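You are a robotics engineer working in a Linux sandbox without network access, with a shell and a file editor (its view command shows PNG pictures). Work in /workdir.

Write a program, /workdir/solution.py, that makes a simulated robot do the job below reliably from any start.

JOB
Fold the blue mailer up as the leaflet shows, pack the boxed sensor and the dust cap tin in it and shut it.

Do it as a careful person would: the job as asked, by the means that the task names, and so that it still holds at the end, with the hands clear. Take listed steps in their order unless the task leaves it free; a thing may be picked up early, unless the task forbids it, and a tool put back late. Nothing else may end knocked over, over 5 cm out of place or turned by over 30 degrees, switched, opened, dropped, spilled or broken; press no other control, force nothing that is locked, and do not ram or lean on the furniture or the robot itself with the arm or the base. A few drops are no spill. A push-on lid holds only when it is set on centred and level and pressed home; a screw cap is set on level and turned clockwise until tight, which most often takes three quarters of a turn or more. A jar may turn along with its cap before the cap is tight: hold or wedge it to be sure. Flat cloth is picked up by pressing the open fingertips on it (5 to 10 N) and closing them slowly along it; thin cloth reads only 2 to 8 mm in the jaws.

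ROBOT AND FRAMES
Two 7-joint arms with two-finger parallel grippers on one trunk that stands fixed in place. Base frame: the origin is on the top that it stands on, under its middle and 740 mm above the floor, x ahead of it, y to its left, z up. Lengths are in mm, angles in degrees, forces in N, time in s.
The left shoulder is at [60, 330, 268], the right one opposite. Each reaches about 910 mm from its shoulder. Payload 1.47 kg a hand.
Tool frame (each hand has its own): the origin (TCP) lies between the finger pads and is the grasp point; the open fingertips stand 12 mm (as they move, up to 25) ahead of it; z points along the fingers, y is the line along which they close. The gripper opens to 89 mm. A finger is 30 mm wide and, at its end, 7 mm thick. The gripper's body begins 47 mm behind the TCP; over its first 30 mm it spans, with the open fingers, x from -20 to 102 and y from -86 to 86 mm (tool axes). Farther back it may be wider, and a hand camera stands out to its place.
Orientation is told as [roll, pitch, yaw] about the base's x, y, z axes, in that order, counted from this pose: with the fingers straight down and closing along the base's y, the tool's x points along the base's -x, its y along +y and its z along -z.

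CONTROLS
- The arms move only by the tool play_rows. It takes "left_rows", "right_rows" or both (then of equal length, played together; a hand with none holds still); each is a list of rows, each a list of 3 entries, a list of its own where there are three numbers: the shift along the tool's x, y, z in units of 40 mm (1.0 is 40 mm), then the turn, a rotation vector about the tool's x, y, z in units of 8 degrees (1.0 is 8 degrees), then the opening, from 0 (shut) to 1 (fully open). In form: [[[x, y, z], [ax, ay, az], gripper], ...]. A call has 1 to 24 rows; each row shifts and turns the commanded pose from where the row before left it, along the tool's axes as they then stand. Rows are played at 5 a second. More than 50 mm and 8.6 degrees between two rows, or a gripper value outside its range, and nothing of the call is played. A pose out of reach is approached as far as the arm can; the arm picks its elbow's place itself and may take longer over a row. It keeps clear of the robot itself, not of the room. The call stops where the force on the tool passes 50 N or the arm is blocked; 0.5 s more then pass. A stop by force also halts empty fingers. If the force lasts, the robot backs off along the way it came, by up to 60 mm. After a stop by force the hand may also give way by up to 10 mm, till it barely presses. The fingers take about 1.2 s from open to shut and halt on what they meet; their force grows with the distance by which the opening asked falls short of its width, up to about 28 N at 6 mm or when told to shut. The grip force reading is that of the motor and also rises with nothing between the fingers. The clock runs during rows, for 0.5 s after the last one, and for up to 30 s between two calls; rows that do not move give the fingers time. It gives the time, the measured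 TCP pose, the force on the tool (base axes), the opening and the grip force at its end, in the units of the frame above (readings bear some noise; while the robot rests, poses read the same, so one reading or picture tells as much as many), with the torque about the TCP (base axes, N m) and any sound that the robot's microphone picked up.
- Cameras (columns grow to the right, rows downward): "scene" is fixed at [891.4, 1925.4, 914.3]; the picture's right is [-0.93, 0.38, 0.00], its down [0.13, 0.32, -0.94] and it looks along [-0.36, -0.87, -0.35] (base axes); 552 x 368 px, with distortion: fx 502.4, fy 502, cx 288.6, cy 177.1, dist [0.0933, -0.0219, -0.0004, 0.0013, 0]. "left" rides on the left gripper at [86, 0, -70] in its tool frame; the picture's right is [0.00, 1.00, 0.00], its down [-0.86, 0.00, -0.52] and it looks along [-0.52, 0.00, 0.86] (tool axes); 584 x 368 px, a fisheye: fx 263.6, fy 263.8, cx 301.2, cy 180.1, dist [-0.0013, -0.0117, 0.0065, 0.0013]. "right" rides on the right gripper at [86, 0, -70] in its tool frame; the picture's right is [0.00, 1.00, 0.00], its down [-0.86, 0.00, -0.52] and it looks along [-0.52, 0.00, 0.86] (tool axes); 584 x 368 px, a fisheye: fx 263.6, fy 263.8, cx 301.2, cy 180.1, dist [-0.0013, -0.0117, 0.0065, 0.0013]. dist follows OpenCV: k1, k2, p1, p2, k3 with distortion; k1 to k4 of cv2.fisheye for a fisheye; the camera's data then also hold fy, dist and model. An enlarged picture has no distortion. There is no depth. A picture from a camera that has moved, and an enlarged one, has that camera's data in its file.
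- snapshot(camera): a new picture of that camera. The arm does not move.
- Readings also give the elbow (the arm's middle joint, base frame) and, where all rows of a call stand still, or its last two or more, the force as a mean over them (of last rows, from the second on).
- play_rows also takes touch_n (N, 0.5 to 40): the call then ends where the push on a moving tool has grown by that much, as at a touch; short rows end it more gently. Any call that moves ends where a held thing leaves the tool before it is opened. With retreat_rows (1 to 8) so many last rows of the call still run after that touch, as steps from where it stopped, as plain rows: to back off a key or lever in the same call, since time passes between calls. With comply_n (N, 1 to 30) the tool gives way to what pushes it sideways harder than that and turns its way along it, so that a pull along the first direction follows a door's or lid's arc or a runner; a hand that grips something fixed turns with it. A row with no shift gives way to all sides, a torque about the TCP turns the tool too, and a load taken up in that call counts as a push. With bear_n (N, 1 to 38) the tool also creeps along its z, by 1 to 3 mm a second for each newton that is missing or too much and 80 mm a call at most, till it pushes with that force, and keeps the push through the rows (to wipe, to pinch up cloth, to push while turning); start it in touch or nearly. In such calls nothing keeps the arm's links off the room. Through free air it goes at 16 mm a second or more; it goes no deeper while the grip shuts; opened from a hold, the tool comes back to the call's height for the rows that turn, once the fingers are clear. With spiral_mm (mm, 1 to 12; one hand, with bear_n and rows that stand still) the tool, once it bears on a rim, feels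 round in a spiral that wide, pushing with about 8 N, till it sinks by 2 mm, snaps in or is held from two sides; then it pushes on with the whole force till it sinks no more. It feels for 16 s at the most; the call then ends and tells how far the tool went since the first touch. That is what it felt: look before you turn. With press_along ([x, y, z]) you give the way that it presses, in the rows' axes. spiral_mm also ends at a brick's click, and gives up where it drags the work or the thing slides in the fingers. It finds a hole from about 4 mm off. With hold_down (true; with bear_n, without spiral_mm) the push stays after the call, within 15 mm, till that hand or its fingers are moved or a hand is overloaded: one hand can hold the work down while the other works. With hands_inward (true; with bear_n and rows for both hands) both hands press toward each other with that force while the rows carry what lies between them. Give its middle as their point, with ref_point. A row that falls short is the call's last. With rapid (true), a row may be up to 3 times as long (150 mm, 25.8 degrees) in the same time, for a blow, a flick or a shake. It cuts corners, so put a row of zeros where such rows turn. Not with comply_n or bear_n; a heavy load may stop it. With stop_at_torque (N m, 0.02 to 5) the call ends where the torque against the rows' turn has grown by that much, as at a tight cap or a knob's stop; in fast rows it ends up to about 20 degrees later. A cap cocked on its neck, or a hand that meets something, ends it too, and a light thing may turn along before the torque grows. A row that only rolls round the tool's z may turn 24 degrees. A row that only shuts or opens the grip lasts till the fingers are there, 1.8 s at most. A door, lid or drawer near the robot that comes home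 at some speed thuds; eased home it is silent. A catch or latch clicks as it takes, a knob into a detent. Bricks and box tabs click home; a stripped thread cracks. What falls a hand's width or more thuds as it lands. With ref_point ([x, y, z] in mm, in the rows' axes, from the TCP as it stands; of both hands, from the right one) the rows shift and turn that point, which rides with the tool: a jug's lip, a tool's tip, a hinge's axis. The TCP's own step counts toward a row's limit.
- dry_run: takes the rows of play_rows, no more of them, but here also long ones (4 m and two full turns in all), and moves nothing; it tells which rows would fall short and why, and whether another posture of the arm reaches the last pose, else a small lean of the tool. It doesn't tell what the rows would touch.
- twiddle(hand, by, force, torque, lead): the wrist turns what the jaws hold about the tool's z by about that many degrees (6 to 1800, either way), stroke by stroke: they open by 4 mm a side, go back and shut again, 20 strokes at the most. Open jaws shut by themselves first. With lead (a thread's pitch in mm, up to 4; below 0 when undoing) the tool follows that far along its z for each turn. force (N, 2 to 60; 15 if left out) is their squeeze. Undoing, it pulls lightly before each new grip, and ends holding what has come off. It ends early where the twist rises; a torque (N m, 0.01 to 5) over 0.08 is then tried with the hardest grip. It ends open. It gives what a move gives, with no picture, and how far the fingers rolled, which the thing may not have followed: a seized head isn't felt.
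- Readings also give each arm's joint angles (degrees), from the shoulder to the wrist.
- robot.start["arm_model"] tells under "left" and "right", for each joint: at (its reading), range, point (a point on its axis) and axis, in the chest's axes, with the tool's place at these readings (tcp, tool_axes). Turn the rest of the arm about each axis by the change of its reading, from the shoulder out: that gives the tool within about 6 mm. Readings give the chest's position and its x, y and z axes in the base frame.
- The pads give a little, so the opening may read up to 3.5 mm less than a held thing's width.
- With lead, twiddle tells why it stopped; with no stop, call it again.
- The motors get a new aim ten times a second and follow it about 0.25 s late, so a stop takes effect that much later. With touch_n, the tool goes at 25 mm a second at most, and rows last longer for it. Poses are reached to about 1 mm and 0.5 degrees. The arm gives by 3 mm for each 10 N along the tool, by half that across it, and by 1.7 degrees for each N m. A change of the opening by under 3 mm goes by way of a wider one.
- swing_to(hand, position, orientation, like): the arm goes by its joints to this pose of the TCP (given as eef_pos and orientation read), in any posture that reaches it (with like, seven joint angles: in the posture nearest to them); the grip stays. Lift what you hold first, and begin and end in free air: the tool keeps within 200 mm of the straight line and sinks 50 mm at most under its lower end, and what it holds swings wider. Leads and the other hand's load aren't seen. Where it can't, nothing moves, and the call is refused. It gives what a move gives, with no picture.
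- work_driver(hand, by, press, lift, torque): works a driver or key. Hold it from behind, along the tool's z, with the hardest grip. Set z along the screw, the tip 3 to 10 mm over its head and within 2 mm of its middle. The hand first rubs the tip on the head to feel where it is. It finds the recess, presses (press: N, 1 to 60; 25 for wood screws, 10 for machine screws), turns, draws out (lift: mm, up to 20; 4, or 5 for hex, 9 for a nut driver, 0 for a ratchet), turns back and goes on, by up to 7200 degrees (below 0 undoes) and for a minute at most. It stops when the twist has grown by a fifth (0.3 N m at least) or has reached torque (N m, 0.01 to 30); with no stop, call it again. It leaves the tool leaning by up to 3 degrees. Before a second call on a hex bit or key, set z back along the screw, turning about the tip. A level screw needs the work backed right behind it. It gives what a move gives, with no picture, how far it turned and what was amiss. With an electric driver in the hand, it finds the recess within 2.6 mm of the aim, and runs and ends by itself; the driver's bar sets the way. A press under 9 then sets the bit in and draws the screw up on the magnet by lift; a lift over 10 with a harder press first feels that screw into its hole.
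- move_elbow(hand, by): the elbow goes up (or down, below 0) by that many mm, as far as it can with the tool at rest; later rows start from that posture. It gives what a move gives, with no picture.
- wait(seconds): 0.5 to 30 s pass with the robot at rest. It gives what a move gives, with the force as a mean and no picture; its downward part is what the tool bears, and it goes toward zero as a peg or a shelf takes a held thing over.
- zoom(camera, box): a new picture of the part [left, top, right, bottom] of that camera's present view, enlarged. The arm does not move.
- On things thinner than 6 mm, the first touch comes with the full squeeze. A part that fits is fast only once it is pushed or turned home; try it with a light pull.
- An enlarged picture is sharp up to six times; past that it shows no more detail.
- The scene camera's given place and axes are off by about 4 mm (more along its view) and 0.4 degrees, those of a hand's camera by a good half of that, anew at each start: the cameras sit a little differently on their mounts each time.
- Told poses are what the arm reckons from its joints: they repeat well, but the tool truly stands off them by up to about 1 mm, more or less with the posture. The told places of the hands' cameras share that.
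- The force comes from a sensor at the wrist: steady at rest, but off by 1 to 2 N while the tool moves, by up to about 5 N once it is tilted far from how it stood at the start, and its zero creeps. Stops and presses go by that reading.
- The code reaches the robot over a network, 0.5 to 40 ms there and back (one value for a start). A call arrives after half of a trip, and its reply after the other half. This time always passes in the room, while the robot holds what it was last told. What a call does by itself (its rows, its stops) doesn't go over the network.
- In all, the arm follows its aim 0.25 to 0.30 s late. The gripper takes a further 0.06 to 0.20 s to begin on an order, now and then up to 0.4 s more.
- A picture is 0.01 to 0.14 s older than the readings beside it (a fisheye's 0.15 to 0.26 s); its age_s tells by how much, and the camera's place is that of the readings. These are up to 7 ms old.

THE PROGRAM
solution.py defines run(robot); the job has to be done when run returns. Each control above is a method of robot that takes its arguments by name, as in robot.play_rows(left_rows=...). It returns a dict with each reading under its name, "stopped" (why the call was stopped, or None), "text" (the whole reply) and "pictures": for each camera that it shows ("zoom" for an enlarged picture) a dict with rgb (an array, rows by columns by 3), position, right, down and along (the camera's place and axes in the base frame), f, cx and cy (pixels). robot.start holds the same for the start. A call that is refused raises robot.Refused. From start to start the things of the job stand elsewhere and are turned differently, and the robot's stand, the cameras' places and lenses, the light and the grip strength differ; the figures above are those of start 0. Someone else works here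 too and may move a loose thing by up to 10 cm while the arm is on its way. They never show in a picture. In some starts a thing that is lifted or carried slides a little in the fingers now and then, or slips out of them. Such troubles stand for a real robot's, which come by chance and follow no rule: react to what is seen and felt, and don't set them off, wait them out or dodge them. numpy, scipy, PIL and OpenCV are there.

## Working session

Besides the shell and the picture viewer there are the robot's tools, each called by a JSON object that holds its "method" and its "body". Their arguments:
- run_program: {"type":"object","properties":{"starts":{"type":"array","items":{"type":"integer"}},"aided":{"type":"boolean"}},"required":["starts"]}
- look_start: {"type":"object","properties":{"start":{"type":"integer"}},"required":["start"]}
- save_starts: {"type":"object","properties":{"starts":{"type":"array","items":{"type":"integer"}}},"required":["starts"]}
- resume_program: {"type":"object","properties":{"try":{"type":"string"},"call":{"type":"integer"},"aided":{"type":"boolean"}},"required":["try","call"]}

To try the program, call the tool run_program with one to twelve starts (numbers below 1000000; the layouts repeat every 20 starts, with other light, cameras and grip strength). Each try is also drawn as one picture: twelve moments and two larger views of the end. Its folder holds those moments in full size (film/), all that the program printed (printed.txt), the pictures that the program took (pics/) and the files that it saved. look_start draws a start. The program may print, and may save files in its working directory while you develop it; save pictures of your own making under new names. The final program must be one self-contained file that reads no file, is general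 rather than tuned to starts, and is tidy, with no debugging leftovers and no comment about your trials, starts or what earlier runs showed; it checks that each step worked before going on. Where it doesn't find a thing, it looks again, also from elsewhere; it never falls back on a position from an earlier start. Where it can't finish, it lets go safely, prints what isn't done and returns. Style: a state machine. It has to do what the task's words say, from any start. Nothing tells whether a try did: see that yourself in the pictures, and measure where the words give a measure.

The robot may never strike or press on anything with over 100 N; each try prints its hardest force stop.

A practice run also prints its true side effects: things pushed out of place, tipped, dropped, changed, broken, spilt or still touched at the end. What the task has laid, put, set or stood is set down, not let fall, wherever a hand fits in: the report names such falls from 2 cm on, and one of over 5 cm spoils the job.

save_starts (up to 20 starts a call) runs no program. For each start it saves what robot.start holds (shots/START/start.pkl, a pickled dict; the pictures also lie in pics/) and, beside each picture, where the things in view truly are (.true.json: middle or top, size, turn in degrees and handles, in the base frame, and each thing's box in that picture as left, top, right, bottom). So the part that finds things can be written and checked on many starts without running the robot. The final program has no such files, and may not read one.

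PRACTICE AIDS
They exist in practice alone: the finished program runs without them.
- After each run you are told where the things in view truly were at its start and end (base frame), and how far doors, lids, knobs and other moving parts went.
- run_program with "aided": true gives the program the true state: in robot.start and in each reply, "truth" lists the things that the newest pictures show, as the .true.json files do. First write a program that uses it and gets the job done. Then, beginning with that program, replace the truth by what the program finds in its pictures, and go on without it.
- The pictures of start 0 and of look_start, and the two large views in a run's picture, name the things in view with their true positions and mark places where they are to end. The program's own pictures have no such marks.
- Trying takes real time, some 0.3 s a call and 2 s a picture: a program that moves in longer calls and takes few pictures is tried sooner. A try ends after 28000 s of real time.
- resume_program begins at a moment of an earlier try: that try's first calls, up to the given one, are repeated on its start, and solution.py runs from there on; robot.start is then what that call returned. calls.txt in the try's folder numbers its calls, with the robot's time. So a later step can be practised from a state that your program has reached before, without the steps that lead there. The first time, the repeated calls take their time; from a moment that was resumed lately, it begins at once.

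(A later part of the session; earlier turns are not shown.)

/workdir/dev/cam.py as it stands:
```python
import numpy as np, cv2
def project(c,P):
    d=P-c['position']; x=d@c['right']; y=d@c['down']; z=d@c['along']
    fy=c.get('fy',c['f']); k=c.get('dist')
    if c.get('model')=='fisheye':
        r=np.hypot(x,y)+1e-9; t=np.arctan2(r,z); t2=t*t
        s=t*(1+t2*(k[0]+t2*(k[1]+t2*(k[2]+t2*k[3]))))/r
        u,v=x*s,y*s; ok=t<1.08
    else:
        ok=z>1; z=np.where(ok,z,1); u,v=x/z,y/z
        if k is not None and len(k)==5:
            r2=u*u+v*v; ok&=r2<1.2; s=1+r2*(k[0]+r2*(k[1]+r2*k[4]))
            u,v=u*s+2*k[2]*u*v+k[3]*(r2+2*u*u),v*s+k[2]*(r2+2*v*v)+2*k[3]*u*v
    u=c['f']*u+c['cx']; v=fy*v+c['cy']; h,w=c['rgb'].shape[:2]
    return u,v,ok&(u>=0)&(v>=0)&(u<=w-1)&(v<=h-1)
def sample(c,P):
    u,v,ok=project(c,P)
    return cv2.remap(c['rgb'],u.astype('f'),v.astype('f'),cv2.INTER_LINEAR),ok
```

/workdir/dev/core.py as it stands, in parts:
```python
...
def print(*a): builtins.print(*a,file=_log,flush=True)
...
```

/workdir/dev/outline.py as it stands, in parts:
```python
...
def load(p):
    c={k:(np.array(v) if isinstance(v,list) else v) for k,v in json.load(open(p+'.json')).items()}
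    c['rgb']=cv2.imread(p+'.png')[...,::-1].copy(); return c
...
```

```bash
cd /workdir; cat dev/ortho_all.py; python3 - <<'EOF'
import pickle,json,glob,numpy as np
for n in range(20):
    s=pickle.load(open(f'shots/{n}/start.pkl','rb')); tr={}
    for f in glob.glob(f'shots/{n}/pics/*.true.json'):
        d=json.load(open(f))
        for t in (d['things'] if isinstance(d,dict) else d): tr[t['name']]=t
    o=[(k,[round(v) for v in t['centre'][:2]],round(t.get('yaw',0))) for k,t in tr.items() if 'centre' in t and not k.startswith('blue mailer ')]
    print(n,np.round(s['left_eef_pos']),np.round(s['right_eef_pos']),np.round(s['left_joint angles'][6]),np.round(s['right_joint angles'][6]),' '.join(f'{k[:14]}{p}{y}' for k,p,y in o))
EOF
```

```text
import sys,pickle; sys.path.insert(0,'dev')
from cam import *
S=3.4
xs=np.arange(750,-250,-S); ys=np.arange(700,-700,-S)
Y,X=np.meshgrid(ys,xs); P=np.dstack([X,Y,0*X])
tiles=[]
for i in range(20):
    st=pickle.load(open(f'shots/{i}/start.pkl','rb')); im=np.zeros(P.shape,'u1')
    for n in ('scene','left','right'):
        c=st['pictures'][n]; a,ok=sample(c,P)
        if n!='scene': ok&=project(c,P)[1]<215
        im[ok]=a[ok]
    for x in range(-200,800,100):
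        r=int((750-x)/S); im[r,::3]=(255,255,255) if x in(0,400) else (0,0,0)
    for y in range(-600,700,200):
        r=int((700-y)/S); im[::3,r]=(255,255,255) if y==0 else (0,0,0)
    cv2.putText(im,str(i),(5,22),0,0.8,(0,255,0),2); tiles.append(im)
cv2.imwrite('pics/v.png',np.vstack([np.hstack(tiles[r*4:r*4+4]) for r in range(5)])[...,::-1])
0 [390.  39. 307.] [ 432. -404.  265.] -139.0 153.0 blue mailer[199, 81]126 boxed sensor[225, -218]-41 dust cap tin[240, -320]-59
1 [413. 372. 304.] [390.  33. 296.] -149.0 -132.0 blue mailer[243, 254]-29 boxed sensor[202, 22]-65 dust cap tin[389, -189]-56
2 [337. 396. 343.] [507.  -8. 280.] 151.0 -140.0 blue mailer[223, 203]41 boxed sensor[146, -41]140 dust cap tin[209, -164]-14
3 [473. 465. 259.] [463.  -2. 340.] 161.0 -140.0 blue mailer[244, 224]113 boxed sensor[118, -109]110 dust cap tin[254, -135]155
4 [385.  69. 314.] [ 385. -257.  282.] -140.0 -138.0 blue mailer[285, 76]58 boxed sensor[101, -189]11 dust cap tin[199, -334]-92
5 [362. 150. 328.] [ 466. -238.  239.] -138.0 -151.0 blue mailer[261, 89]79 boxed sensor[69, -140]-63 dust cap tin[336, -177]170
6 [460. 276. 236.] [ 365. -140.  336.] -149.0 -139.0 blue mailer[211, 130]90 boxed sensor[317, -60]67 dust cap tin[302, -199]39
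7 [437. 421. 259.] [457. -77. 274.] 157.0 -148.0 blue mailer[326, 239]129 boxed sensor[319, -157]97 dust cap tin[347, 10]-101
8 [369. 279. 332.] [462. -24. 291.] -158.0 -142.0 blue mailer[257, 184]118 boxed sensor[191, -59]1 dust cap tin[391, -120]144
9 [348. 180. 330.] [ 378. -104.  337.] -138.0 -141.0 blue mailer[229, 176]104 boxed sensor[134, -203]99 dust cap tin[237, -219]64
10 [461. -43. 268.] [ 287. -442.  234.] -136.0 138.0 blue mailer[44, -161]-167 boxed sensor[250, 42]-131 dust cap tin[65, 183]28 leaflet[459, -83]-101
11 [390. 250. 326.] [381. -91. 340.] -144.0 -141.0 blue mailer[221, 192]100 boxed sensor[306, -237]-62 dust cap tin[205, -197]150
12 [371. 523. 342.] [462.  13. 332.] 138.0 -139.0 blue mailer[272, 335]100 boxed sensor[227, -124]170 dust cap tin[258, -5]157
13 [364. 145. 309.] [ 365. -143.  318.] -138.0 -138.0 blue mailer[205, 85]107 boxed sensor[188, -208]163 dust cap tin[101, -92]-47
14 [342. 394. 341.] [390.  34. 283.] 148.0 -132.0 blue mailer[147, 163]59 boxed sensor[189, -192]147 dust cap tin[99, 9]115
15 [439. 373. 321.] [386. -61. 305.] -153.0 -141.0 blue mailer[201, 207]108 boxed sensor[303, -236]-118 dust cap tin[36, -161]71
16 [457. 389. 236.] [388. -52. 302.] 164.0 -140.0 blue mailer[284, 242]88 boxed sensor[309, -129]92 dust cap tin[371, -35]134
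17 [422. 190. 266.] [ 373. -118.  306.] -154.0 -141.0 blue mailer[172, 144]102 boxed sensor[80, -102]-107 dust cap tin[258, -228]40
18 [369. 280. 328.] [508. -66. 267.] -134.0 -146.0 blue mailer[216, 234]89 boxed sensor[260, -192]95 dust cap tin[285, -87]-70
19 [458.  69. 243.] [ 468. -474.  236.] -147.0 155.0 blue mailer[97, -155]-104 boxed sensor[315, 148]85 dust cap tin[279, -5]-85 leaflet[567, -88]-78
```

View /workdir/pics/o.png

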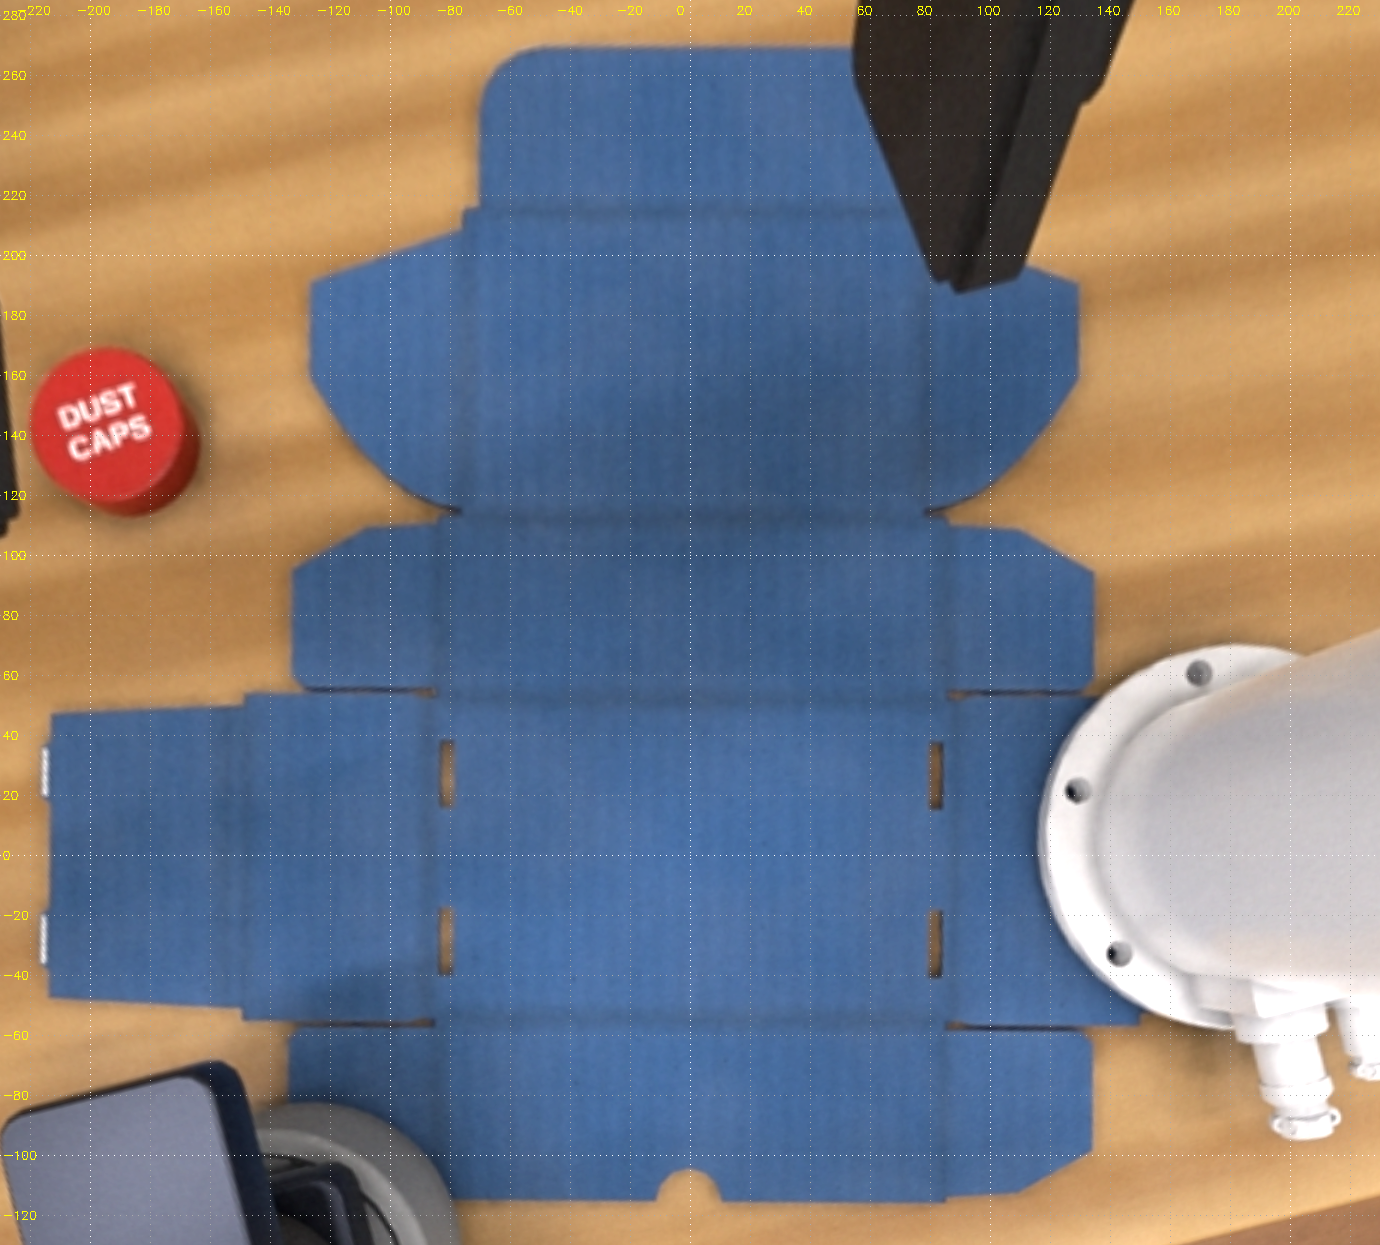

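```bash
cd /workdir && ls -la . dev pics | head -120 && wc -l dev/*.py && cat dev/mk.sh dev/log.sh
```

```text
.:
total 60
drwxr-xr-x  8 agent agent  4096 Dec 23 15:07 .
drwxr-xr-x 22 root  root   4096 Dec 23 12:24 ..
drwxr-xr-x  2 agent agent  4096 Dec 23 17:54 __pycache__
drwxr-xr-x  2 agent agent  4096 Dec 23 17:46 dev
-rw-r--r--  1 agent agent     0 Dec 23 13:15 log.txt
drwxr-xr-x  2 agent agent  4096 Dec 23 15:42 pics
drwxr-xr-x 32 agent agent  4096 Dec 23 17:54 runs
drwxr-xr-x 22 agent agent  4096 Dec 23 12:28 shots
-rw-r--r--  1 agent agent 26240 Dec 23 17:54 solution.py
drwxr-xr-x  3 agent agent  4096 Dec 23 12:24 start0

dev:
total 200
drwxr-xr-x 2 agent agent  4096 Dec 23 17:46 .
drwxr-xr-x 8 agent agent  4096 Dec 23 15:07 ..
-rw-r--r-- 1 agent agent   808 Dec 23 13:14 cam.py
-rw-r--r-- 1 agent agent 12343 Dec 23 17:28 core.py
-rw-r--r-- 1 agent agent   974 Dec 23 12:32 e1.py
-rw-r--r-- 1 agent agent   479 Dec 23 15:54 e10.py
-rw-r--r-- 1 agent agent  1462 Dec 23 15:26 e11.py
-rw-r--r-- 1 agent agent   146 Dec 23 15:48 e12.py
-rw-r--r-- 1 agent agent  1216 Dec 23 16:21 e13.py
-rw-r--r-- 1 agent agent   344 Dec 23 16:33 e14.py
-rw-r--r-- 1 agent agent   762 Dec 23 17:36 e15.py
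-rw-r--r-- 1 agent agent   418 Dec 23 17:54 e16.py
-rw-r--r-- 1 agent agent   737 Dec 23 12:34 e2.py
-rw-r--r-- 1 agent agent  1629 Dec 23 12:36 e3.py
-rw-r--r-- 1 agent agent  1483 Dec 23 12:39 e4.py
-rw-r--r-- 1 agent agent   981 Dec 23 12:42 e5.py
-rw-r--r-- 1 agent agent  1624 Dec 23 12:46 e6.py
-rw-r--r-- 1 agent agent  2246 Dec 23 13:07 e7.py
-rw-r--r-- 1 agent agent  3259 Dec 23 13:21 e8.py
-rw-r--r-- 1 agent agent  1249 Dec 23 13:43 e9.py
-rw-r--r-- 1 agent agent  3136 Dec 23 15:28 fake.py
-rw-r--r-- 1 agent agent   591 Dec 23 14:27 g1.py
-rw-r--r-- 1 agent agent  1713 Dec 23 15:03 g2.py
-rw-r--r-- 1 agent agent  1189 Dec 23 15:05 g3.py
-rw-r--r-- 1 agent agent  7794 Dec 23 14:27 geo.py
-rw-r--r-- 1 agent agent  1411 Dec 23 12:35 gripview.py
-rw-r--r-- 1 agent agent  2905 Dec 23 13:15 kin0.py
-rw-r--r-- 1 agent agent  4198 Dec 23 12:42 lib0.py
-rwxr-xr-x 1 agent agent   108 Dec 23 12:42 log.sh
-rw-r--r-- 1 agent agent   124 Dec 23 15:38 mk.sh
-rw-r--r-- 1 agent agent  3451 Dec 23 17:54 ops.py
-rw-r--r-- 1 agent agent   813 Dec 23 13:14 ortho_all.py
-rw-r--r-- 1 agent agent   892 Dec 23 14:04 outline.py
-rw-r--r-- 1 agent agent  1255 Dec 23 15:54 s1.py
-rw-r--r-- 1 agent agent  1120 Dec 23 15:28 s2.py
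-rw-r--r-- 1 agent agent  1059 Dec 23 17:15 s3.py
-rw-r--r-- 1 agent agent   486 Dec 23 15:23 scan.py
-rw-r--r-- 1 agent agent  1905 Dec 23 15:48 st_back.py
-rw-r--r-- 1 agent agent   644 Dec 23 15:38 st_items.py
-rw-r--r-- 1 agent agent  2476 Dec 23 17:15 st_lid.py
-rw-r--r-- 1 agent agent  1204 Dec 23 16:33 st_side.py
-rw-r--r-- 1 agent agent  3799 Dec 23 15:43 steps.py
-rw-r--r-- 1 agent agent  7739 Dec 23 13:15 t.py
-rw-r--r-- 1 agent agent   691 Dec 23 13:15 ws.py

pics:
total 19040
drwxr-xr-x 2 agent agent    4096 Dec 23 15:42 .
drwxr-xr-x 8 agent agent    4096 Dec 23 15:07 ..
-rw-r--r-- 1 agent agent 5446965 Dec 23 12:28 all_scene.png
-rw-r--r-- 1 agent agent 1982126 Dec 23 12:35 grip.png
-rw-r--r-- 1 agent agent 4079816 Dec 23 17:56 last.png
-rw-r--r-- 1 agent agent 3459874 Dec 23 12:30 leaflet.png
-rw-r--r-- 1 agent agent 1561883 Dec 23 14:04 o.png
-rw-r--r-- 1 agent agent 2946001 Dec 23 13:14 v.png
   18 dev/cam.py
  200 dev/core.py
   18 dev/e1.py
    6 dev/e10.py
   17 dev/e11.py
    4 dev/e12.py
   13 dev/e13.py
    7 dev/e14.py
    9 dev/e15.py
    5 dev/e16.py
   15 dev/e2.py
   30 dev/e3.py
   26 dev/e4.py
   20 dev/e5.py
   34 dev/e6.py
   45 dev/e7.py
   60 dev/e8.py
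   21 dev/e9.py
   43 dev/fake.py
   11 dev/g1.py
   24 dev/g2.py
   18 dev/g3.py
  118 dev/geo.py
   22 dev/gripview.py
   50 dev/kin0.py
   83 dev/lib0.py
   49 dev/ops.py
   18 dev/ortho_all.py
   15 dev/outline.py
   16 dev/s1.py
   20 dev/s2.py
   12 dev/s3.py
   10 dev/scan.py
   22 dev/st_back.py
    8 dev/st_items.py
   27 dev/st_lid.py
   20 dev/st_side.py
   51 dev/steps.py
  146 dev/t.py
   14 dev/ws.py
 1345 total
cd /workdir; cat dev/core.py dev/ops.py dev/steps.py dev/st_*.py dev/$1.py > solution.py; python3 -m py_compile solution.py
#!/bin/bash
cd /workdir; d=$(ls -d runs/* | tail -${1:-1} | head -1); echo $d; cat $d/log.txt | cut -c1-260
```

```bash
cd /workdir && cat dev/core.py
```

```text
import numpy as np, time, json
from scipy.spatial.transform import Rotation as Rot
np.set_printoptions(precision=1,suppress=True,linewidth=200)
R0=np.diag([-1.,1.,-1.])
def rot_from_rpy(o): return Rot.from_euler('xyz',o,degrees=True).as_matrix()@R0
def rpy_from_rot(R): return Rot.from_matrix(R@R0).as_euler('xyz',degrees=True)
def Rz(a): return Rot.from_euler('z',a,degrees=True).as_matrix()
def Ry(a): return Rot.from_euler('y',a,degrees=True).as_matrix()
def Rx(a): return Rot.from_euler('x',a,degrees=True).as_matrix()
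def A(*v): return np.array(v,float)
import cv2
CAM=A(86,0,-70); CAMR=np.array([[0,1,0],[-0.8564,0,-0.5164],[-0.5164,0,0.8564]]).T
def look_pose(eye,target,down):
    a=target-eye; a/=np.linalg.norm(a); d=down-a*(down@a); d/=np.linalg.norm(d)
    R=np.array([np.cross(d,a),d,a]).T@CAMR.T
    R=Rot.from_matrix(R).as_matrix()
    return eye-R@CAM,R
def unit(v): v=np.array(v,float); return v/np.linalg.norm(v)
def tool(z,x):
    z=unit(z); x=np.array(x,float); x=unit(x-z*(x@z)); return np.array([x,np.cross(z,x),z]).T
def sd(a): return np.sin(np.radians(a))
def cd(a): return np.cos(np.radians(a))

def tipz(gap):
    a=np.arccos(np.clip((gap/2-9.0)/55.0,-1,1))
    return 55.0*np.sin(a)-29.7
import builtins
_log=open('log.txt','w')
def print(*a): builtins.print(*a,file=_log,flush=True)
def skew(v): return np.array([[0,-v[2],v[1]],[v[2],0,-v[0]],[-v[1],v[0],0]])
def seg_dist(P,a,b):
    d=b-a; t=np.clip(((P-a)*d).sum(-1)/((d*d).sum(-1)+1e-9),0,1)
    return np.linalg.norm(P-a-t[...,None]*d,axis=-1)
class Arm:
    def __init__(s,start,h):
        m=start['arm_model'][h]; C=np.array(start['chest axes']).T; o=np.array(start['chest position'])
        s.at=np.array(m['at']); s.lim=np.array(m['range'])
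        s.pt=np.array(m['point'])@C.T+o; ax=np.array(m['axis'])@C.T; s.ax=ax/np.linalg.norm(ax,axis=1)[:,None]
        s.tcp=C@np.array(m['tcp'])+o; s.R=C@Rot.from_matrix(np.array(m['tool_axes']).T).as_matrix()
        s.K=np.array([skew(a) for a in s.ax]); s.K2=s.K@s.K
    def fk(s,q):
        q=np.atleast_2d(q); n=len(q); d=np.radians(q-s.at)[:,:,None,None]
        E=np.eye(3)+np.sin(d)*s.K+(1-np.cos(d))*s.K2
        R=np.tile(np.eye(3),(n,1,1)); t=np.zeros((n,3)); P=np.empty((n,7,3)); X=np.empty((n,7,3))
        for i in range(7):
            P[:,i]=R@s.pt[i]+t; X[:,i]=R@s.ax[i]
            R=R@E[:,i]; t=P[:,i]-R@s.pt[i]
        return R@s.tcp+t,R@s.R,P,X
    def ik(s,p,R,q,iters=50,pull=0.0):
        q=np.array(np.atleast_2d(q),float); mid=s.lim.mean(1); half=(s.lim[:,1]-s.lim[:,0])/2
        for k in range(iters):
            t,Q,P,X=s.fk(q)
            e=np.hstack([(p-t)/300,Rot.from_matrix(R@Q.transpose(0,2,1)).as_rotvec()])
            err=np.linalg.norm(e,axis=1)
            if err.max()<2e-4 and not pull: break
            Jt=np.concatenate([np.cross(X,t[:,None]-P)/300,X],2); J=Jt.transpose(0,2,1)
            Ji=Jt@np.linalg.inv(J@Jt+(1e-4+0.03*np.minimum(err,1))[:,None,None]*np.eye(6))
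            dq=(Ji@e[...,None])[...,0]
            if pull and k<iters-6: dq-=pull*((np.eye(7)-Ji@J)@(((q-mid)/half)**5)[...,None])[...,0]
            dq=np.degrees(dq); dq*=np.minimum(1,30/(abs(dq).max(1)+1e-9))[:,None]
            q=np.clip(q+dq,s.lim[:,0],s.lim[:,1])
        return q,err
    def margin(s,q): return (np.minimum(q-s.lim[:,0],s.lim[:,1]-q)*A(1,1,1,2,1,1,1)).min(-1)
    def clear(s,q):
        t,R,P,X=s.fk(q); sh=P[:,0]; foot=sh*A(1,1,0)
        pts=np.stack([P[:,4],P[:,6],t-R[:,:,2]*247,t-R[:,:,2]*100,(P[:,3]+2*P[:,4])/3],1)
        d=np.hstack([seg_dist(pts,foot[:,None],sh[:,None]+A(0,0,20))-105,seg_dist(pts[:,:4],sh[:,None],P[:,2][:,None])-105])
        d=np.minimum(d.min(1),np.minimum(P[:,3,2]-80,np.minimum(P[:,4,2],pts[:,2,2])-55))
        return d
    def all(s,p,R,n=96,seed=0):
        rng=np.random.default_rng(seed)
        lo=A(-120,-70,-80,80,-90,0,-170); hi=A(120,60,80,170,90,140,170)
        q,e=s.ik(p,R,lo+(hi-lo)*rng.random((n,7)),pull=0.2)
        q=q[(e<2e-3)&(abs(q[:,4])<140)&(abs(q[:,2])<120)]
        if not len(q): return q,np.zeros(0)
        sc=np.minimum(np.minimum(s.margin(q),35),s.clear(q)/1.5)-0.03*abs(q[:,2])-0.02*abs(q[:,4])
        o=np.argsort(-sc); return q[o],sc[o]
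    def best(s,p,R):
        q,sc=s.all(p,R); return q[0] if len(q) else None
import numpy as np, cv2
def project(c,P):
    d=P-c['position']; x=d@c['right']; y=d@c['down']; z=d@c['along']
    fy=c.get('fy',c['f']); k=c.get('dist')
    if c.get('model')=='fisheye':
        r=np.hypot(x,y)+1e-9; t=np.arctan2(r,z); t2=t*t
        s=t*(1+t2*(k[0]+t2*(k[1]+t2*(k[2]+t2*k[3]))))/r
        u,v=x*s,y*s; ok=t<1.08
    else:
        ok=z>1; z=np.where(ok,z,1); u,v=x/z,y/z
        if k is not None and len(k)==5:
            r2=u*u+v*v; ok&=r2<1.2; s=1+r2*(k[0]+r2*(k[1]+r2*k[4]))
            u,v=u*s+2*k[2]*u*v+k[3]*(r2+2*u*u),v*s+k[2]*(r2+2*v*v)+2*k[3]*u*v
    u=c['f']*u+c['cx']; v=fy*v+c['cy']; h,w=c['rgb'].shape[:2]
    return u,v,ok&(u>=0)&(v>=0)&(u<=w-1)&(v<=h-1)
def sample(c,P):
    u,v,ok=project(c,P)
    return cv2.remap(c['rgb'],u.astype('f'),v.astype('f'),cv2.INTER_LINEAR),ok

def tcp_of(w): return w[0]-w[1][:,2]*tipz(w[2])
def between(a,b,step,turn):
    rv=Rot.from_matrix(a[1].T@b[1]).as_rotvec(degrees=True)
    n=max(1,int(np.ceil(max(np.linalg.norm(b[0]-a[0])/step,np.linalg.norm(rv)/turn,abs(b[2]-a[2])/12)-1e-6)))
    return [(a[0]+(b[0]-a[0])*k/n,a[1]@Rot.from_rotvec(rv*k/n,degrees=True).as_matrix(),a[2]+(b[2]-a[2])*k/n) for k in range(1,n+1)]
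def dense(P,step,turn): return [w for a,b in zip(P,P[1:]) for w in between(a,b,step,turn)]
def shifted(w,d,gap=None): return (w[0]+A(*d),w[1],w[2] if gap is None else gap)
def raised(w,z): return (A(w[0][0],w[0][1],z),w[1],w[2])
POLE=[(A(0,0,0),A(0,0,60),47),(A(-10,0,110),A(-60,0,110),55),(A(-40,0,100),A(-200,0,900),20)]
class Hand:
    def __init__(s,job,name):
        s.job=job; s.name=name; s.arm=Arm(job.robot.start if 'arm_model' in job.robot.start else __import__('pickle').load(open('/workdir/shots/0/start.pkl','rb')),name); s.gap=min(88.8,s.read('finger_gap')); s.sync()
    def read(s,k): return np.array(s.job.last[s.name+'_'+k],float)
    def sync(s): s.tcp=s.read('eef_pos'); s.R=rot_from_rpy(s.read('orientation'))
    @property
    def pose(s): return (s.tcp+s.R[:,2]*tipz(s.gap),s.R,s.gap)
    @property
    def actual(s):
        R=rot_from_rpy(s.read('orientation')); g=float(s.read('finger_gap')); return (s.read('eef_pos')+R[:,2]*tipz(g),R,g)
    def play(s,rows,**kw):
        r=s.job.take(s.job.robot.play_rows(**{s.name+'_rows':rows},**kw))
        if r['stopped'] or 'out of reach' in r['text']: print('   !!',s.name,r['stopped'],r['text'][:200] if not r['stopped'] else '')
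        if r['stopped'] or 'bear_n' in kw or 'out of reach' in r['text']: s.sync()
        return r
    def move(s,P,step=35,turn=7,rest=0,**kw):
        W=dense([s.pose]+list(P),step,turn); W+=[W[-1]]*rest; last=W[-1][2]
        i=0
        while i<len(W):
            rows=[]
            for w in W[i:i+24]:
                if abs(w[2]-s.gap)>=4 and abs(w[2]-last)>=4 or w[2]==last: s.gap=w[2]
                t=tcp_of((w[0],w[1],s.gap))
                rows.append([(s.R.T@(t-s.tcp)/40).tolist(),(Rot.from_matrix(s.R.T@w[1]).as_rotvec(degrees=True)/8).tolist(),float(np.clip(s.gap/88.8,0,1))])
                s.tcp,s.R=t,w[1]
            r=s.play(rows,**kw)
            if r['stopped'] and 'held thing left' in r['stopped']:
                k=i+int(r['stopped'].split('row ')[1].split()[0])-1; return s.move(W[k:],step,turn,0,**kw)
            if r['stopped']: break
            i+=24
        return r
    def still(s,n,**kw): return s.play([[[0,0,0],[0,0,0],float(s.gap/88.8)]]*n,**kw)
    def bear(s,f,n=6,**kw): return s.still(n,bear_n=f,press_along=(s.R.T@A(0,0,-1)).tolist(),**kw)
    def track(s,P,q):
        Q=[]; S=np.full(len(q),99.)
        for w in P:
            q1,e=s.arm.ik(tcp_of(w),w[1],q,iters=12); Q.append(q1)
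            J=s.arm.fk(q1)[2]; pts=np.stack([J[:,4],J[:,6],(J[:,3]+J[:,4])/2,J[:,3]],1)
            pole=np.min([seg_dist(pts,a,b).min(1)-r-45 for a,b,r in POLE],0)
            S=np.minimum(S,np.where((e<5e-3)&(abs(q1-q).max(1)<50),np.min([s.arm.margin(q1),s.arm.clear(q1)+10,pole],0),-99)); q=q1
        return S,np.array(Q)
    def plan(s,P):
        P=[P[0]]+dense(P,70,14); t=tcp_of(P[0]); w=t-P[0][1][:,2]*247-s.arm.pt[0]; j1=-np.degrees(np.arctan2(w[1],w[0]))
        q,e=s.arm.ik(t,P[0][1],[(j1-0.7*a,-20,a,140,0,60,b) for a in(-60,-30,0,30,60) for b in(-120,0,120)],iters=30)
        q=q[e<2e-3]
        if not len(q): return -99,None
        S,Q=s.track(P,q); S=np.minimum(S,25)-0.05*abs(q[:,2])-0.1*np.maximum(abs(Q[...,4]).max(0)-90,0)-0.01*abs(q-s.read('joint angles')).max(1); i=np.argmax(S)
        return S[i],q[i]
    def go(s,P,z=0):
        """To the start of path P, not lower than z on the way, in a posture from which all of P is reached."""
        s.sync(); top=raised(P[0],max(z,P[0][0][2])); sc,q=s.plan([top]+list(P))
        if s.pose[0][2]<z: s.move([raised(s.pose,z)],step=45)
        q0=s.read('joint angles'); S,Q=s.track(dense([s.pose,top]+list(P),70,14),q0[None])
        print('  go',s.name,'plan',round(sc),'direct',round(S[0]),q)
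        if S[0]>min(sc,18)-4: s.move([top],step=48,turn=8.4); return
        n=int(abs(q-q0).max()/20)+2; W=between((s.pose[0],s.R,top[2]),(top[0],s.R,top[2]),np.linalg.norm(top[0]-s.pose[0])/n+1e-6,99)
        T,R,_,_=s.arm.fk(q0+(q-q0)*np.linspace(0,1,len(W)+1)[1:,None])
        Wj=[(A(*(t+r[:,2]*tipz(top[2]))[:2],max(w[0][2],t[2]+r[2,2]*tipz(top[2]))),r,top[2]) for t,r,w in zip(T,R,W)]
        s.move(Wj[:-1]+[top],step=48,turn=8.4); S=s.track(dense([top]+list(P),70,14),s.read('joint angles')[None])[0]; print('     arrived',s.read('joint angles').round(),S)
        if S[0]<min(sc,18)-4:
            try: s.job.take(s.job.robot.swing_to(hand=s.name,position=tcp_of(top).tolist(),orientation=rpy_from_rot(top[1]).tolist(),like=q.tolist()))
            except s.job.robot.Refused as e: print('   refused',e)
    def show(s,tag):
        j=s.job; M=j.M; a=s.actual
        print(f"[{tag}] t{j.last['t']} {s.name} tip{M.T@(a[0]-j.c)} e{M.T@(a[0]-s.pose[0])} F{-M.T@s.read('force')} gap{a[2]} g{s.read('grasp_force')} q{s.read('joint angles').round()}")
SHORT={'front wall':'front','back wall':'back','lid':'lid'}
class Job:
    def __init__(s,robot):
        s.robot=robot; s.truth={}; s.fresh=[]; s.take(robot.start); s.L=Hand(s,'left'); s.R=Hand(s,'right'); s.shots=[]; s.c=A(230,50,0); s.M=np.eye(3)
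        if 'blue mailer' in s.truth: s.fix()
        print('keys','arm_model' in robot.start,list(robot.start.get('pictures',[])))
    def take(s,r):
        if 'left_eef_pos' in r: s.last=r
        for l in r.get('text','').split('\n'):
            if not l.startswith(('left','right','chest','t:','truth')) and any(w in l for w in('sound','click','thud','hear','crack')): print('   SOUND',l[:150])
        if 'truth' in r:
            tr=r['truth']; tr=tr.get('things',tr) if isinstance(tr,dict) else tr
            s.fresh=[t['name'].replace('blue mailer ','') for t in tr]
            for t in tr: s.truth[t['name'].replace('blue mailer ','')]=t
        return r
    def fix(s):
        m=s.truth['blue mailer']; s.c=A(m['centre'][0],m['centre'][1],0); s.M=Rz(m['yaw'])
    def W(s,P): return [(s.c+s.M@p,s.M@R,g) for p,R,g in P]
    def peek(s,tag,fix=False,size=260):
        c=s.robot.start['pictures'].get('scene') if not hasattr(s,'scene') else s.scene
        if c is None: c=s.scene=s.take(s.robot.snapshot(camera='scene'))['pictures']['scene']
        p=s.c+s.M@A(0,20,70); u,v,_=project(c,p); r=size*c['f']/np.linalg.norm(p-c['position'])
        z=s.take(s.robot.zoom(camera='scene',box=[int(max(0,u-r)),int(max(0,v-r)),int(min(551,u+r)),int(min(367,v+r))]))['pictures']['zoom']['rgb']
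        im=cv2.resize(z,(440,440),interpolation=cv2.INTER_AREA); cv2.putText(im,tag,(4,18),0,0.6,(255,255,0),2); s.shots.append(im)
        n=min(4,len(s.shots)); T=s.shots+[im*0]*(-len(s.shots)%n); cv2.imwrite('sheet.png',np.vstack([np.hstack(T[i:i+n]) for i in range(0,len(T),n)])[...,::-1])
        m=s.truth.get('blue mailer',{})
        print(f"<{tag}> t{s.last['t']} box {m.get('centre')} {m.get('yaw')} tilt{m.get('tilt')} "+' '.join(f"{''.join(w[0] for w in n.split())}={s.truth[n]['now']:.0f}" for n in sorted(s.fresh) if abs(s.truth[n].get('now',0))>1.5))
        if fix: s.fix()
```

```bash
cd /workdir && cat dev/ops.py dev/steps.py
```

```text
UP=A(0,0,1)
def lean_tool(out,lean,cam):
    """Tool whose wrist leans toward `out`; n points from its middle to the finger on that side."""
    out=unit(out); return tool(-(sd(lean)*out+cd(lean)*UP),cam*np.cross(UP,out)),cd(lean)*out-sd(lean)*UP
def at(point,out,lean,cam,gap,off=0):
    """Pose that has the place `off` along n on the line of the fingertips at point."""
    R,n=lean_tool(out,lean,cam); return (A(*point)-off*n,R,gap)
def hold_pose(x,y,out,lean,cam,z=3): return at((x,y,z),out,lean,cam,0,6)
def ear_path(s,e,cam,top=160):
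    out=A(s,0,0); P=lambda x,y,z=14.5:at((s*x,e*y,z),out,50,cam,0,-6)
    def Q(a,r,z=14.5): 
        x=85+r*cd(a)+1.5*sd(a); y=56-r*sd(a)+1.5*cd(a); return P(x,y+(16 if a<90 else -16),z)
    return [P(175,88,50),P(150,88),P(120,88)]+[Q(0,35),Q(25,35),Q(50,35),Q(78,38),Q(100,26,18),Q(115,30,23),Q(130,32,25),Q(145,34,25),Q(top,34,25)],[Q(145,34,20),Q(130,34,16),Q(110,30),P(100,12),P(150,12,50)]
def roll_path(s,cam):
    out=A(s,0,0)
    def arc(a,r,lean): return at((s*(88.3+r*cd(a)+1.5*sd(a)),0,max(12,1.5+r*sd(a)-1.5*cd(a))),out,lean,cam,0,-6)
    raise_=[at((s*240,0,12),out,50,cam,0,-6),at((s*196,0,12),out,50,cam,0,-6)]+[arc(a,107,l) for a,l in((12,50),(25,50),(40,50),(55,45),(70,35),(85,25))]
    def over(a,r,lean,gap): return at((s*(84+r*cd(a)+1.5*sd(a)),0,62.6+r*sd(a)-1.5*cd(a)),out,lean,cam,gap,-gap/2-6)
    roll=[over(100,44,20,0),over(120,44,14,15),over(140,44,8,30),over(160,44,4,42),over(180,44,0,44)]
    T=lambda gap,z,x=91.5:at((s*x,0,z),out,0,cam,gap,gap/2)
    return raise_,roll,[T(42,55),T(40,40),T(36,28),T(24,26),T(12,26,90)]
def pinch_pose(x,z,side,cam,gap=3,y=-53.6):
    """Across the front wall, the wrist leaning by `side` degrees toward +x."""
    return (A(x,y,z),Ry(side)@lean_tool((0,-1,0),0,cam)[0],gap)
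HINGE=A(0,60.5,61.8)
def on_lid(P,back=6.5): return [(HINGE+Rx(-back)@p,Rx(-back)@R,g) for p,R,g in P]
def side_tool(s,lean,up): return tool((-s*sd(lean),0,-cd(lean)),(0,0,up))
UPRIGHT=A(0,53.3,62.2)
def wing_path(s,lean=70,up=1,last=13):
    R=side_tool(s,lean,up); P=lambda x,y,gap=56:(UPRIGHT+A(s*x,y+gap/2,55),R,gap)
    return [P(175,44),P(110,44),P(110,4),P(107,-18),P(99,-33),P(86,-38),P(72,-38,46),P(60,-33,40),P(48,-25,30),P(46,1.5-last,last)],[P(46,-40,48),P(60,-54,62),P(90,-54,62),P(160,-54,62)]
def tuck_path(s,lean=90,up=1,top=110):
    C=A(0,0,103.7); R=side_tool(s,lean,up)
    P=lambda x,a,gap,back:(UPRIGHT+Rx(-back)@(C+Rx(a)@A(s*x,0,35)),Rx(a-back)@R,gap)
    return [P(150,0,50,0),P(50,0,50,0),P(50,0,0,0)]+[P(50,a,0,min(7,a/6)) for a in np.linspace(0,top,6)[1:]],[P(50,85,0,5),P(50,60,0,0),P(50,60,36,0),P(140,60,36,0)]
def shut_path(cam,H=UPRIGHT):
    way=lambda a:A(0,-sd(a),cd(a)); face=lambda a:A(0,cd(a),sd(a))
    ridge=lambda th:H+103.7*way(th)
    back=lambda th,u:ridge(th)-u*way(th)+1.5*face(th)
    front=lambda th,t,v:ridge(th)+v*way(th+t)+1.5*face(th+t)
    def both(th,t,u,v):
        b,f=back(th,u),front(th,t,v); d=f-b; return at((b+f)/2,(0,1,0),np.degrees(np.arctan2(d[2],-d[1])),cam,np.linalg.norm(d))
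    F=lambda t,g:at(front(0,t,35),(0,1,0),25,cam,g,-g/2)
    B=lambda th,u,lean,g:at(back(th,u),(0,1,0),lean,cam,g,g/2)
    V=both(0,118,25,33)
    catch=[shifted(F(30,52),(0,15,25)),F(30,52),F(55,52),F(80,50),both(0,100,22,35),V]
    swing=[(H+Rx(th)@(V[0]-H),Rx(th)@V[1],V[2]) for th in(10,20,30,40,50,58,66)]
    home=[B(66,25,-30,46),B(68,27,-10,66),B(75,30,0,66),B(84,32,0,66),B(93,32,0,66)]
    return catch,swing,home
FRONT=A(0,-1,0); BACK=A(0,1,0)
def frame(K,P): M=Rz(K[2]); return [(A(K[0],K[1],0)+M@p,M@R,g) for p,R,g in P]
def best_cam(j,h,make):
    return max((h.plan(j.W(make(c)))[0],c) for c in(1,-1))[1]
def hold(j,h,make,f=30,z=120,cam=None):
    P=j.W(make(cam or best_cam(j,h,make))); h.go(P,z); h.move([shifted(P[0],(0,0,4))]); h.bear(f,7,hold_down=True); h.show('hold')
def preload(j,h,w,out,force,tries=4):
    """Slides the pad in from pose w, where it just meets the edge, till it pushes with force."""
    o=j.M@out; d=0; f0=h.read('force')@o; f=0
    for k in range(tries):
        d+=(force-f)*0.55+(1.5 if k and f<1.5 else 0)
        h.move([shifted(w,-o*d)],step=5,rest=2); f=h.read('force')@o-f0; h.show(f'preload {d:.1f} {f:.1f}')
        if abs(f-force)<0.15*force+0.7: break
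    return d,f
def now(j): return (j.c[0],j.c[1],np.degrees(np.arctan2(j.M[1,0],j.M[0,0])))
def carry_path(K0,K1,rel):
    d=A(*K1)-A(*K0); d[2]=(d[2]+180)%360-180; n=int(abs(d[2])/10)+2
    return [w for t in np.linspace(0,1,n) for w in frame(A(*K0)+d*t,[rel])]
def carry(j,h,K,rel):
    h.move(carry_path(now(j),K,shifted(rel,(0,0,1)))[1:],step=25,turn=5); j.c=A(K[0],K[1],0); j.M=Rz(K[2]); h.move(j.W([rel])); h.show('carried')
def turned(rel,a): Q=Rx(90-a); hinge=A(0,-53.6,1.5); return (hinge+Q@(rel[0]-hinge),Q@rel[1],rel[2])
def lift_front(j,h,g):
    X=30; E=lambda u,z,cam,gap=44:at((X,-53.6-u,z),FRONT,5,cam,gap,gap/2)
    def under(a,r,lean,cam): return at((X,-53.6-r*cd(a)-1.5*sd(a),max(7.5,1.5+r*sd(a)-1.5*cd(a))),FRONT,lean,cam,36,18)
    whole=lambda c:j.W([E(67,8,c),E(50,36,c),under(0,75,45,c),under(105,44,20,c)])
    cam=max((h.plan(whole(c))[0],c) for c in(1,-1))[1]
    if not getattr(j,'held',0): hold(j,g,lambda c:[hold_pose(X,27,(-1,0.45,0),40,c)],33,cam=-1)
    P=j.W([E(67,8,cam),E(67,-0.3,cam),E(60.7,-0.3,cam)]); h.go(whole(cam),100); h.move(P[:1]); h.move(P[1:2],step=5,rest=2); h.show('down')
    d,f=preload(j,h,P[2],FRONT,16); e=(h.actual[0]-h.pose[0])@(j.M@FRONT); L=60.7; back=d-e
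    def arc(a): return at((X,-53.6-(L*cd(a)-back-e*cd(a)),L*sd(a)+2*min(1,a/8)-0.4*e*sd(a)-0.3),FRONT,5,cam,44,22)
    h.move(j.W([arc(a) for a in range(5,36,5)]),step=8,rest=2); h.show('arc')
    h.move([shifted(h.pose,j.M@A(0,-30,0))],step=10)
    h.move(j.W([shifted(under(0,80,45,cam),(0,0,20)),under(0,75,45,cam)]),rest=2); h.show('low')
    h.move(j.W([under(*v,cam) for v in((5,56,45),(15,52,45),(30,50,45),(45,46,40),(60,44,30),(75,44,25),(90,44,20),(105,44,20))]),step=12,rest=2); h.show('105')
    h.move(j.W([under(*v,cam) for v in((85,44,20),(65,44,20),(50,46,25),(50,110,25))]))
    g.move([shifted(g.pose,(0,0,15)),shifted(g.pose,-g.R[:,2]*150+A(0,0,60))]); park(j,g); j.peek('lifted',True)
def grip_wall(j,h,X,more,side=0,a=None,cams=(1,-1)):
    a=max(50,j.truth['front wall']['now']) if a is None else a
    rel=lambda c:pinch_pose(X,35.5,side,c,0); out=lambda c,r:shifted(turned(rel(c),a),-turned(rel(c),a)[1][:,2]*r,44)
    whole=lambda c:j.W([out(c,50),out(c,0),rel(c)])+more(rel(c))
    c=max((h.plan(whole(c))[0],c) for c in cams)[1]
    h.go(whole(c),130); h.move(j.W([out(c,50),out(c,0)])); h.move(j.W([turned(rel(c),a)]),rest=3); h.show('pinch'); h.move(j.W([rel(c)])); return rel(c)
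def let_go(j,h): h.move([shifted(h.pose,(0,0,0),40)],rest=1); h.move([shifted(h.pose,-h.R[:,2]*70)])
def park(j,h):
    s=1 if h is j.L else -1
    h.go([(A(330,330*s,250),tool((0,0,-1),(1,0,0)),h.gap)],250)
def set_front(j,h,K):
    rel=grip_wall(j,h,-40,lambda r:carry_path(now(j),K,r)+frame(K,[turned(r,145)]),cams=(-1,)); carry(j,h,K,rel)
    h.move(j.W([turned(rel,a) for a in range(97,147,7)]),rest=8); h.show('over'); j.peek('over')
    h.move(j.W([turned(rel,a) for a in range(139,80,-7)])); return rel
def tilted(side,pitch,camdir): return Rx(-pitch)@Ry(side)@tool((0,0,-1),camdir)
```

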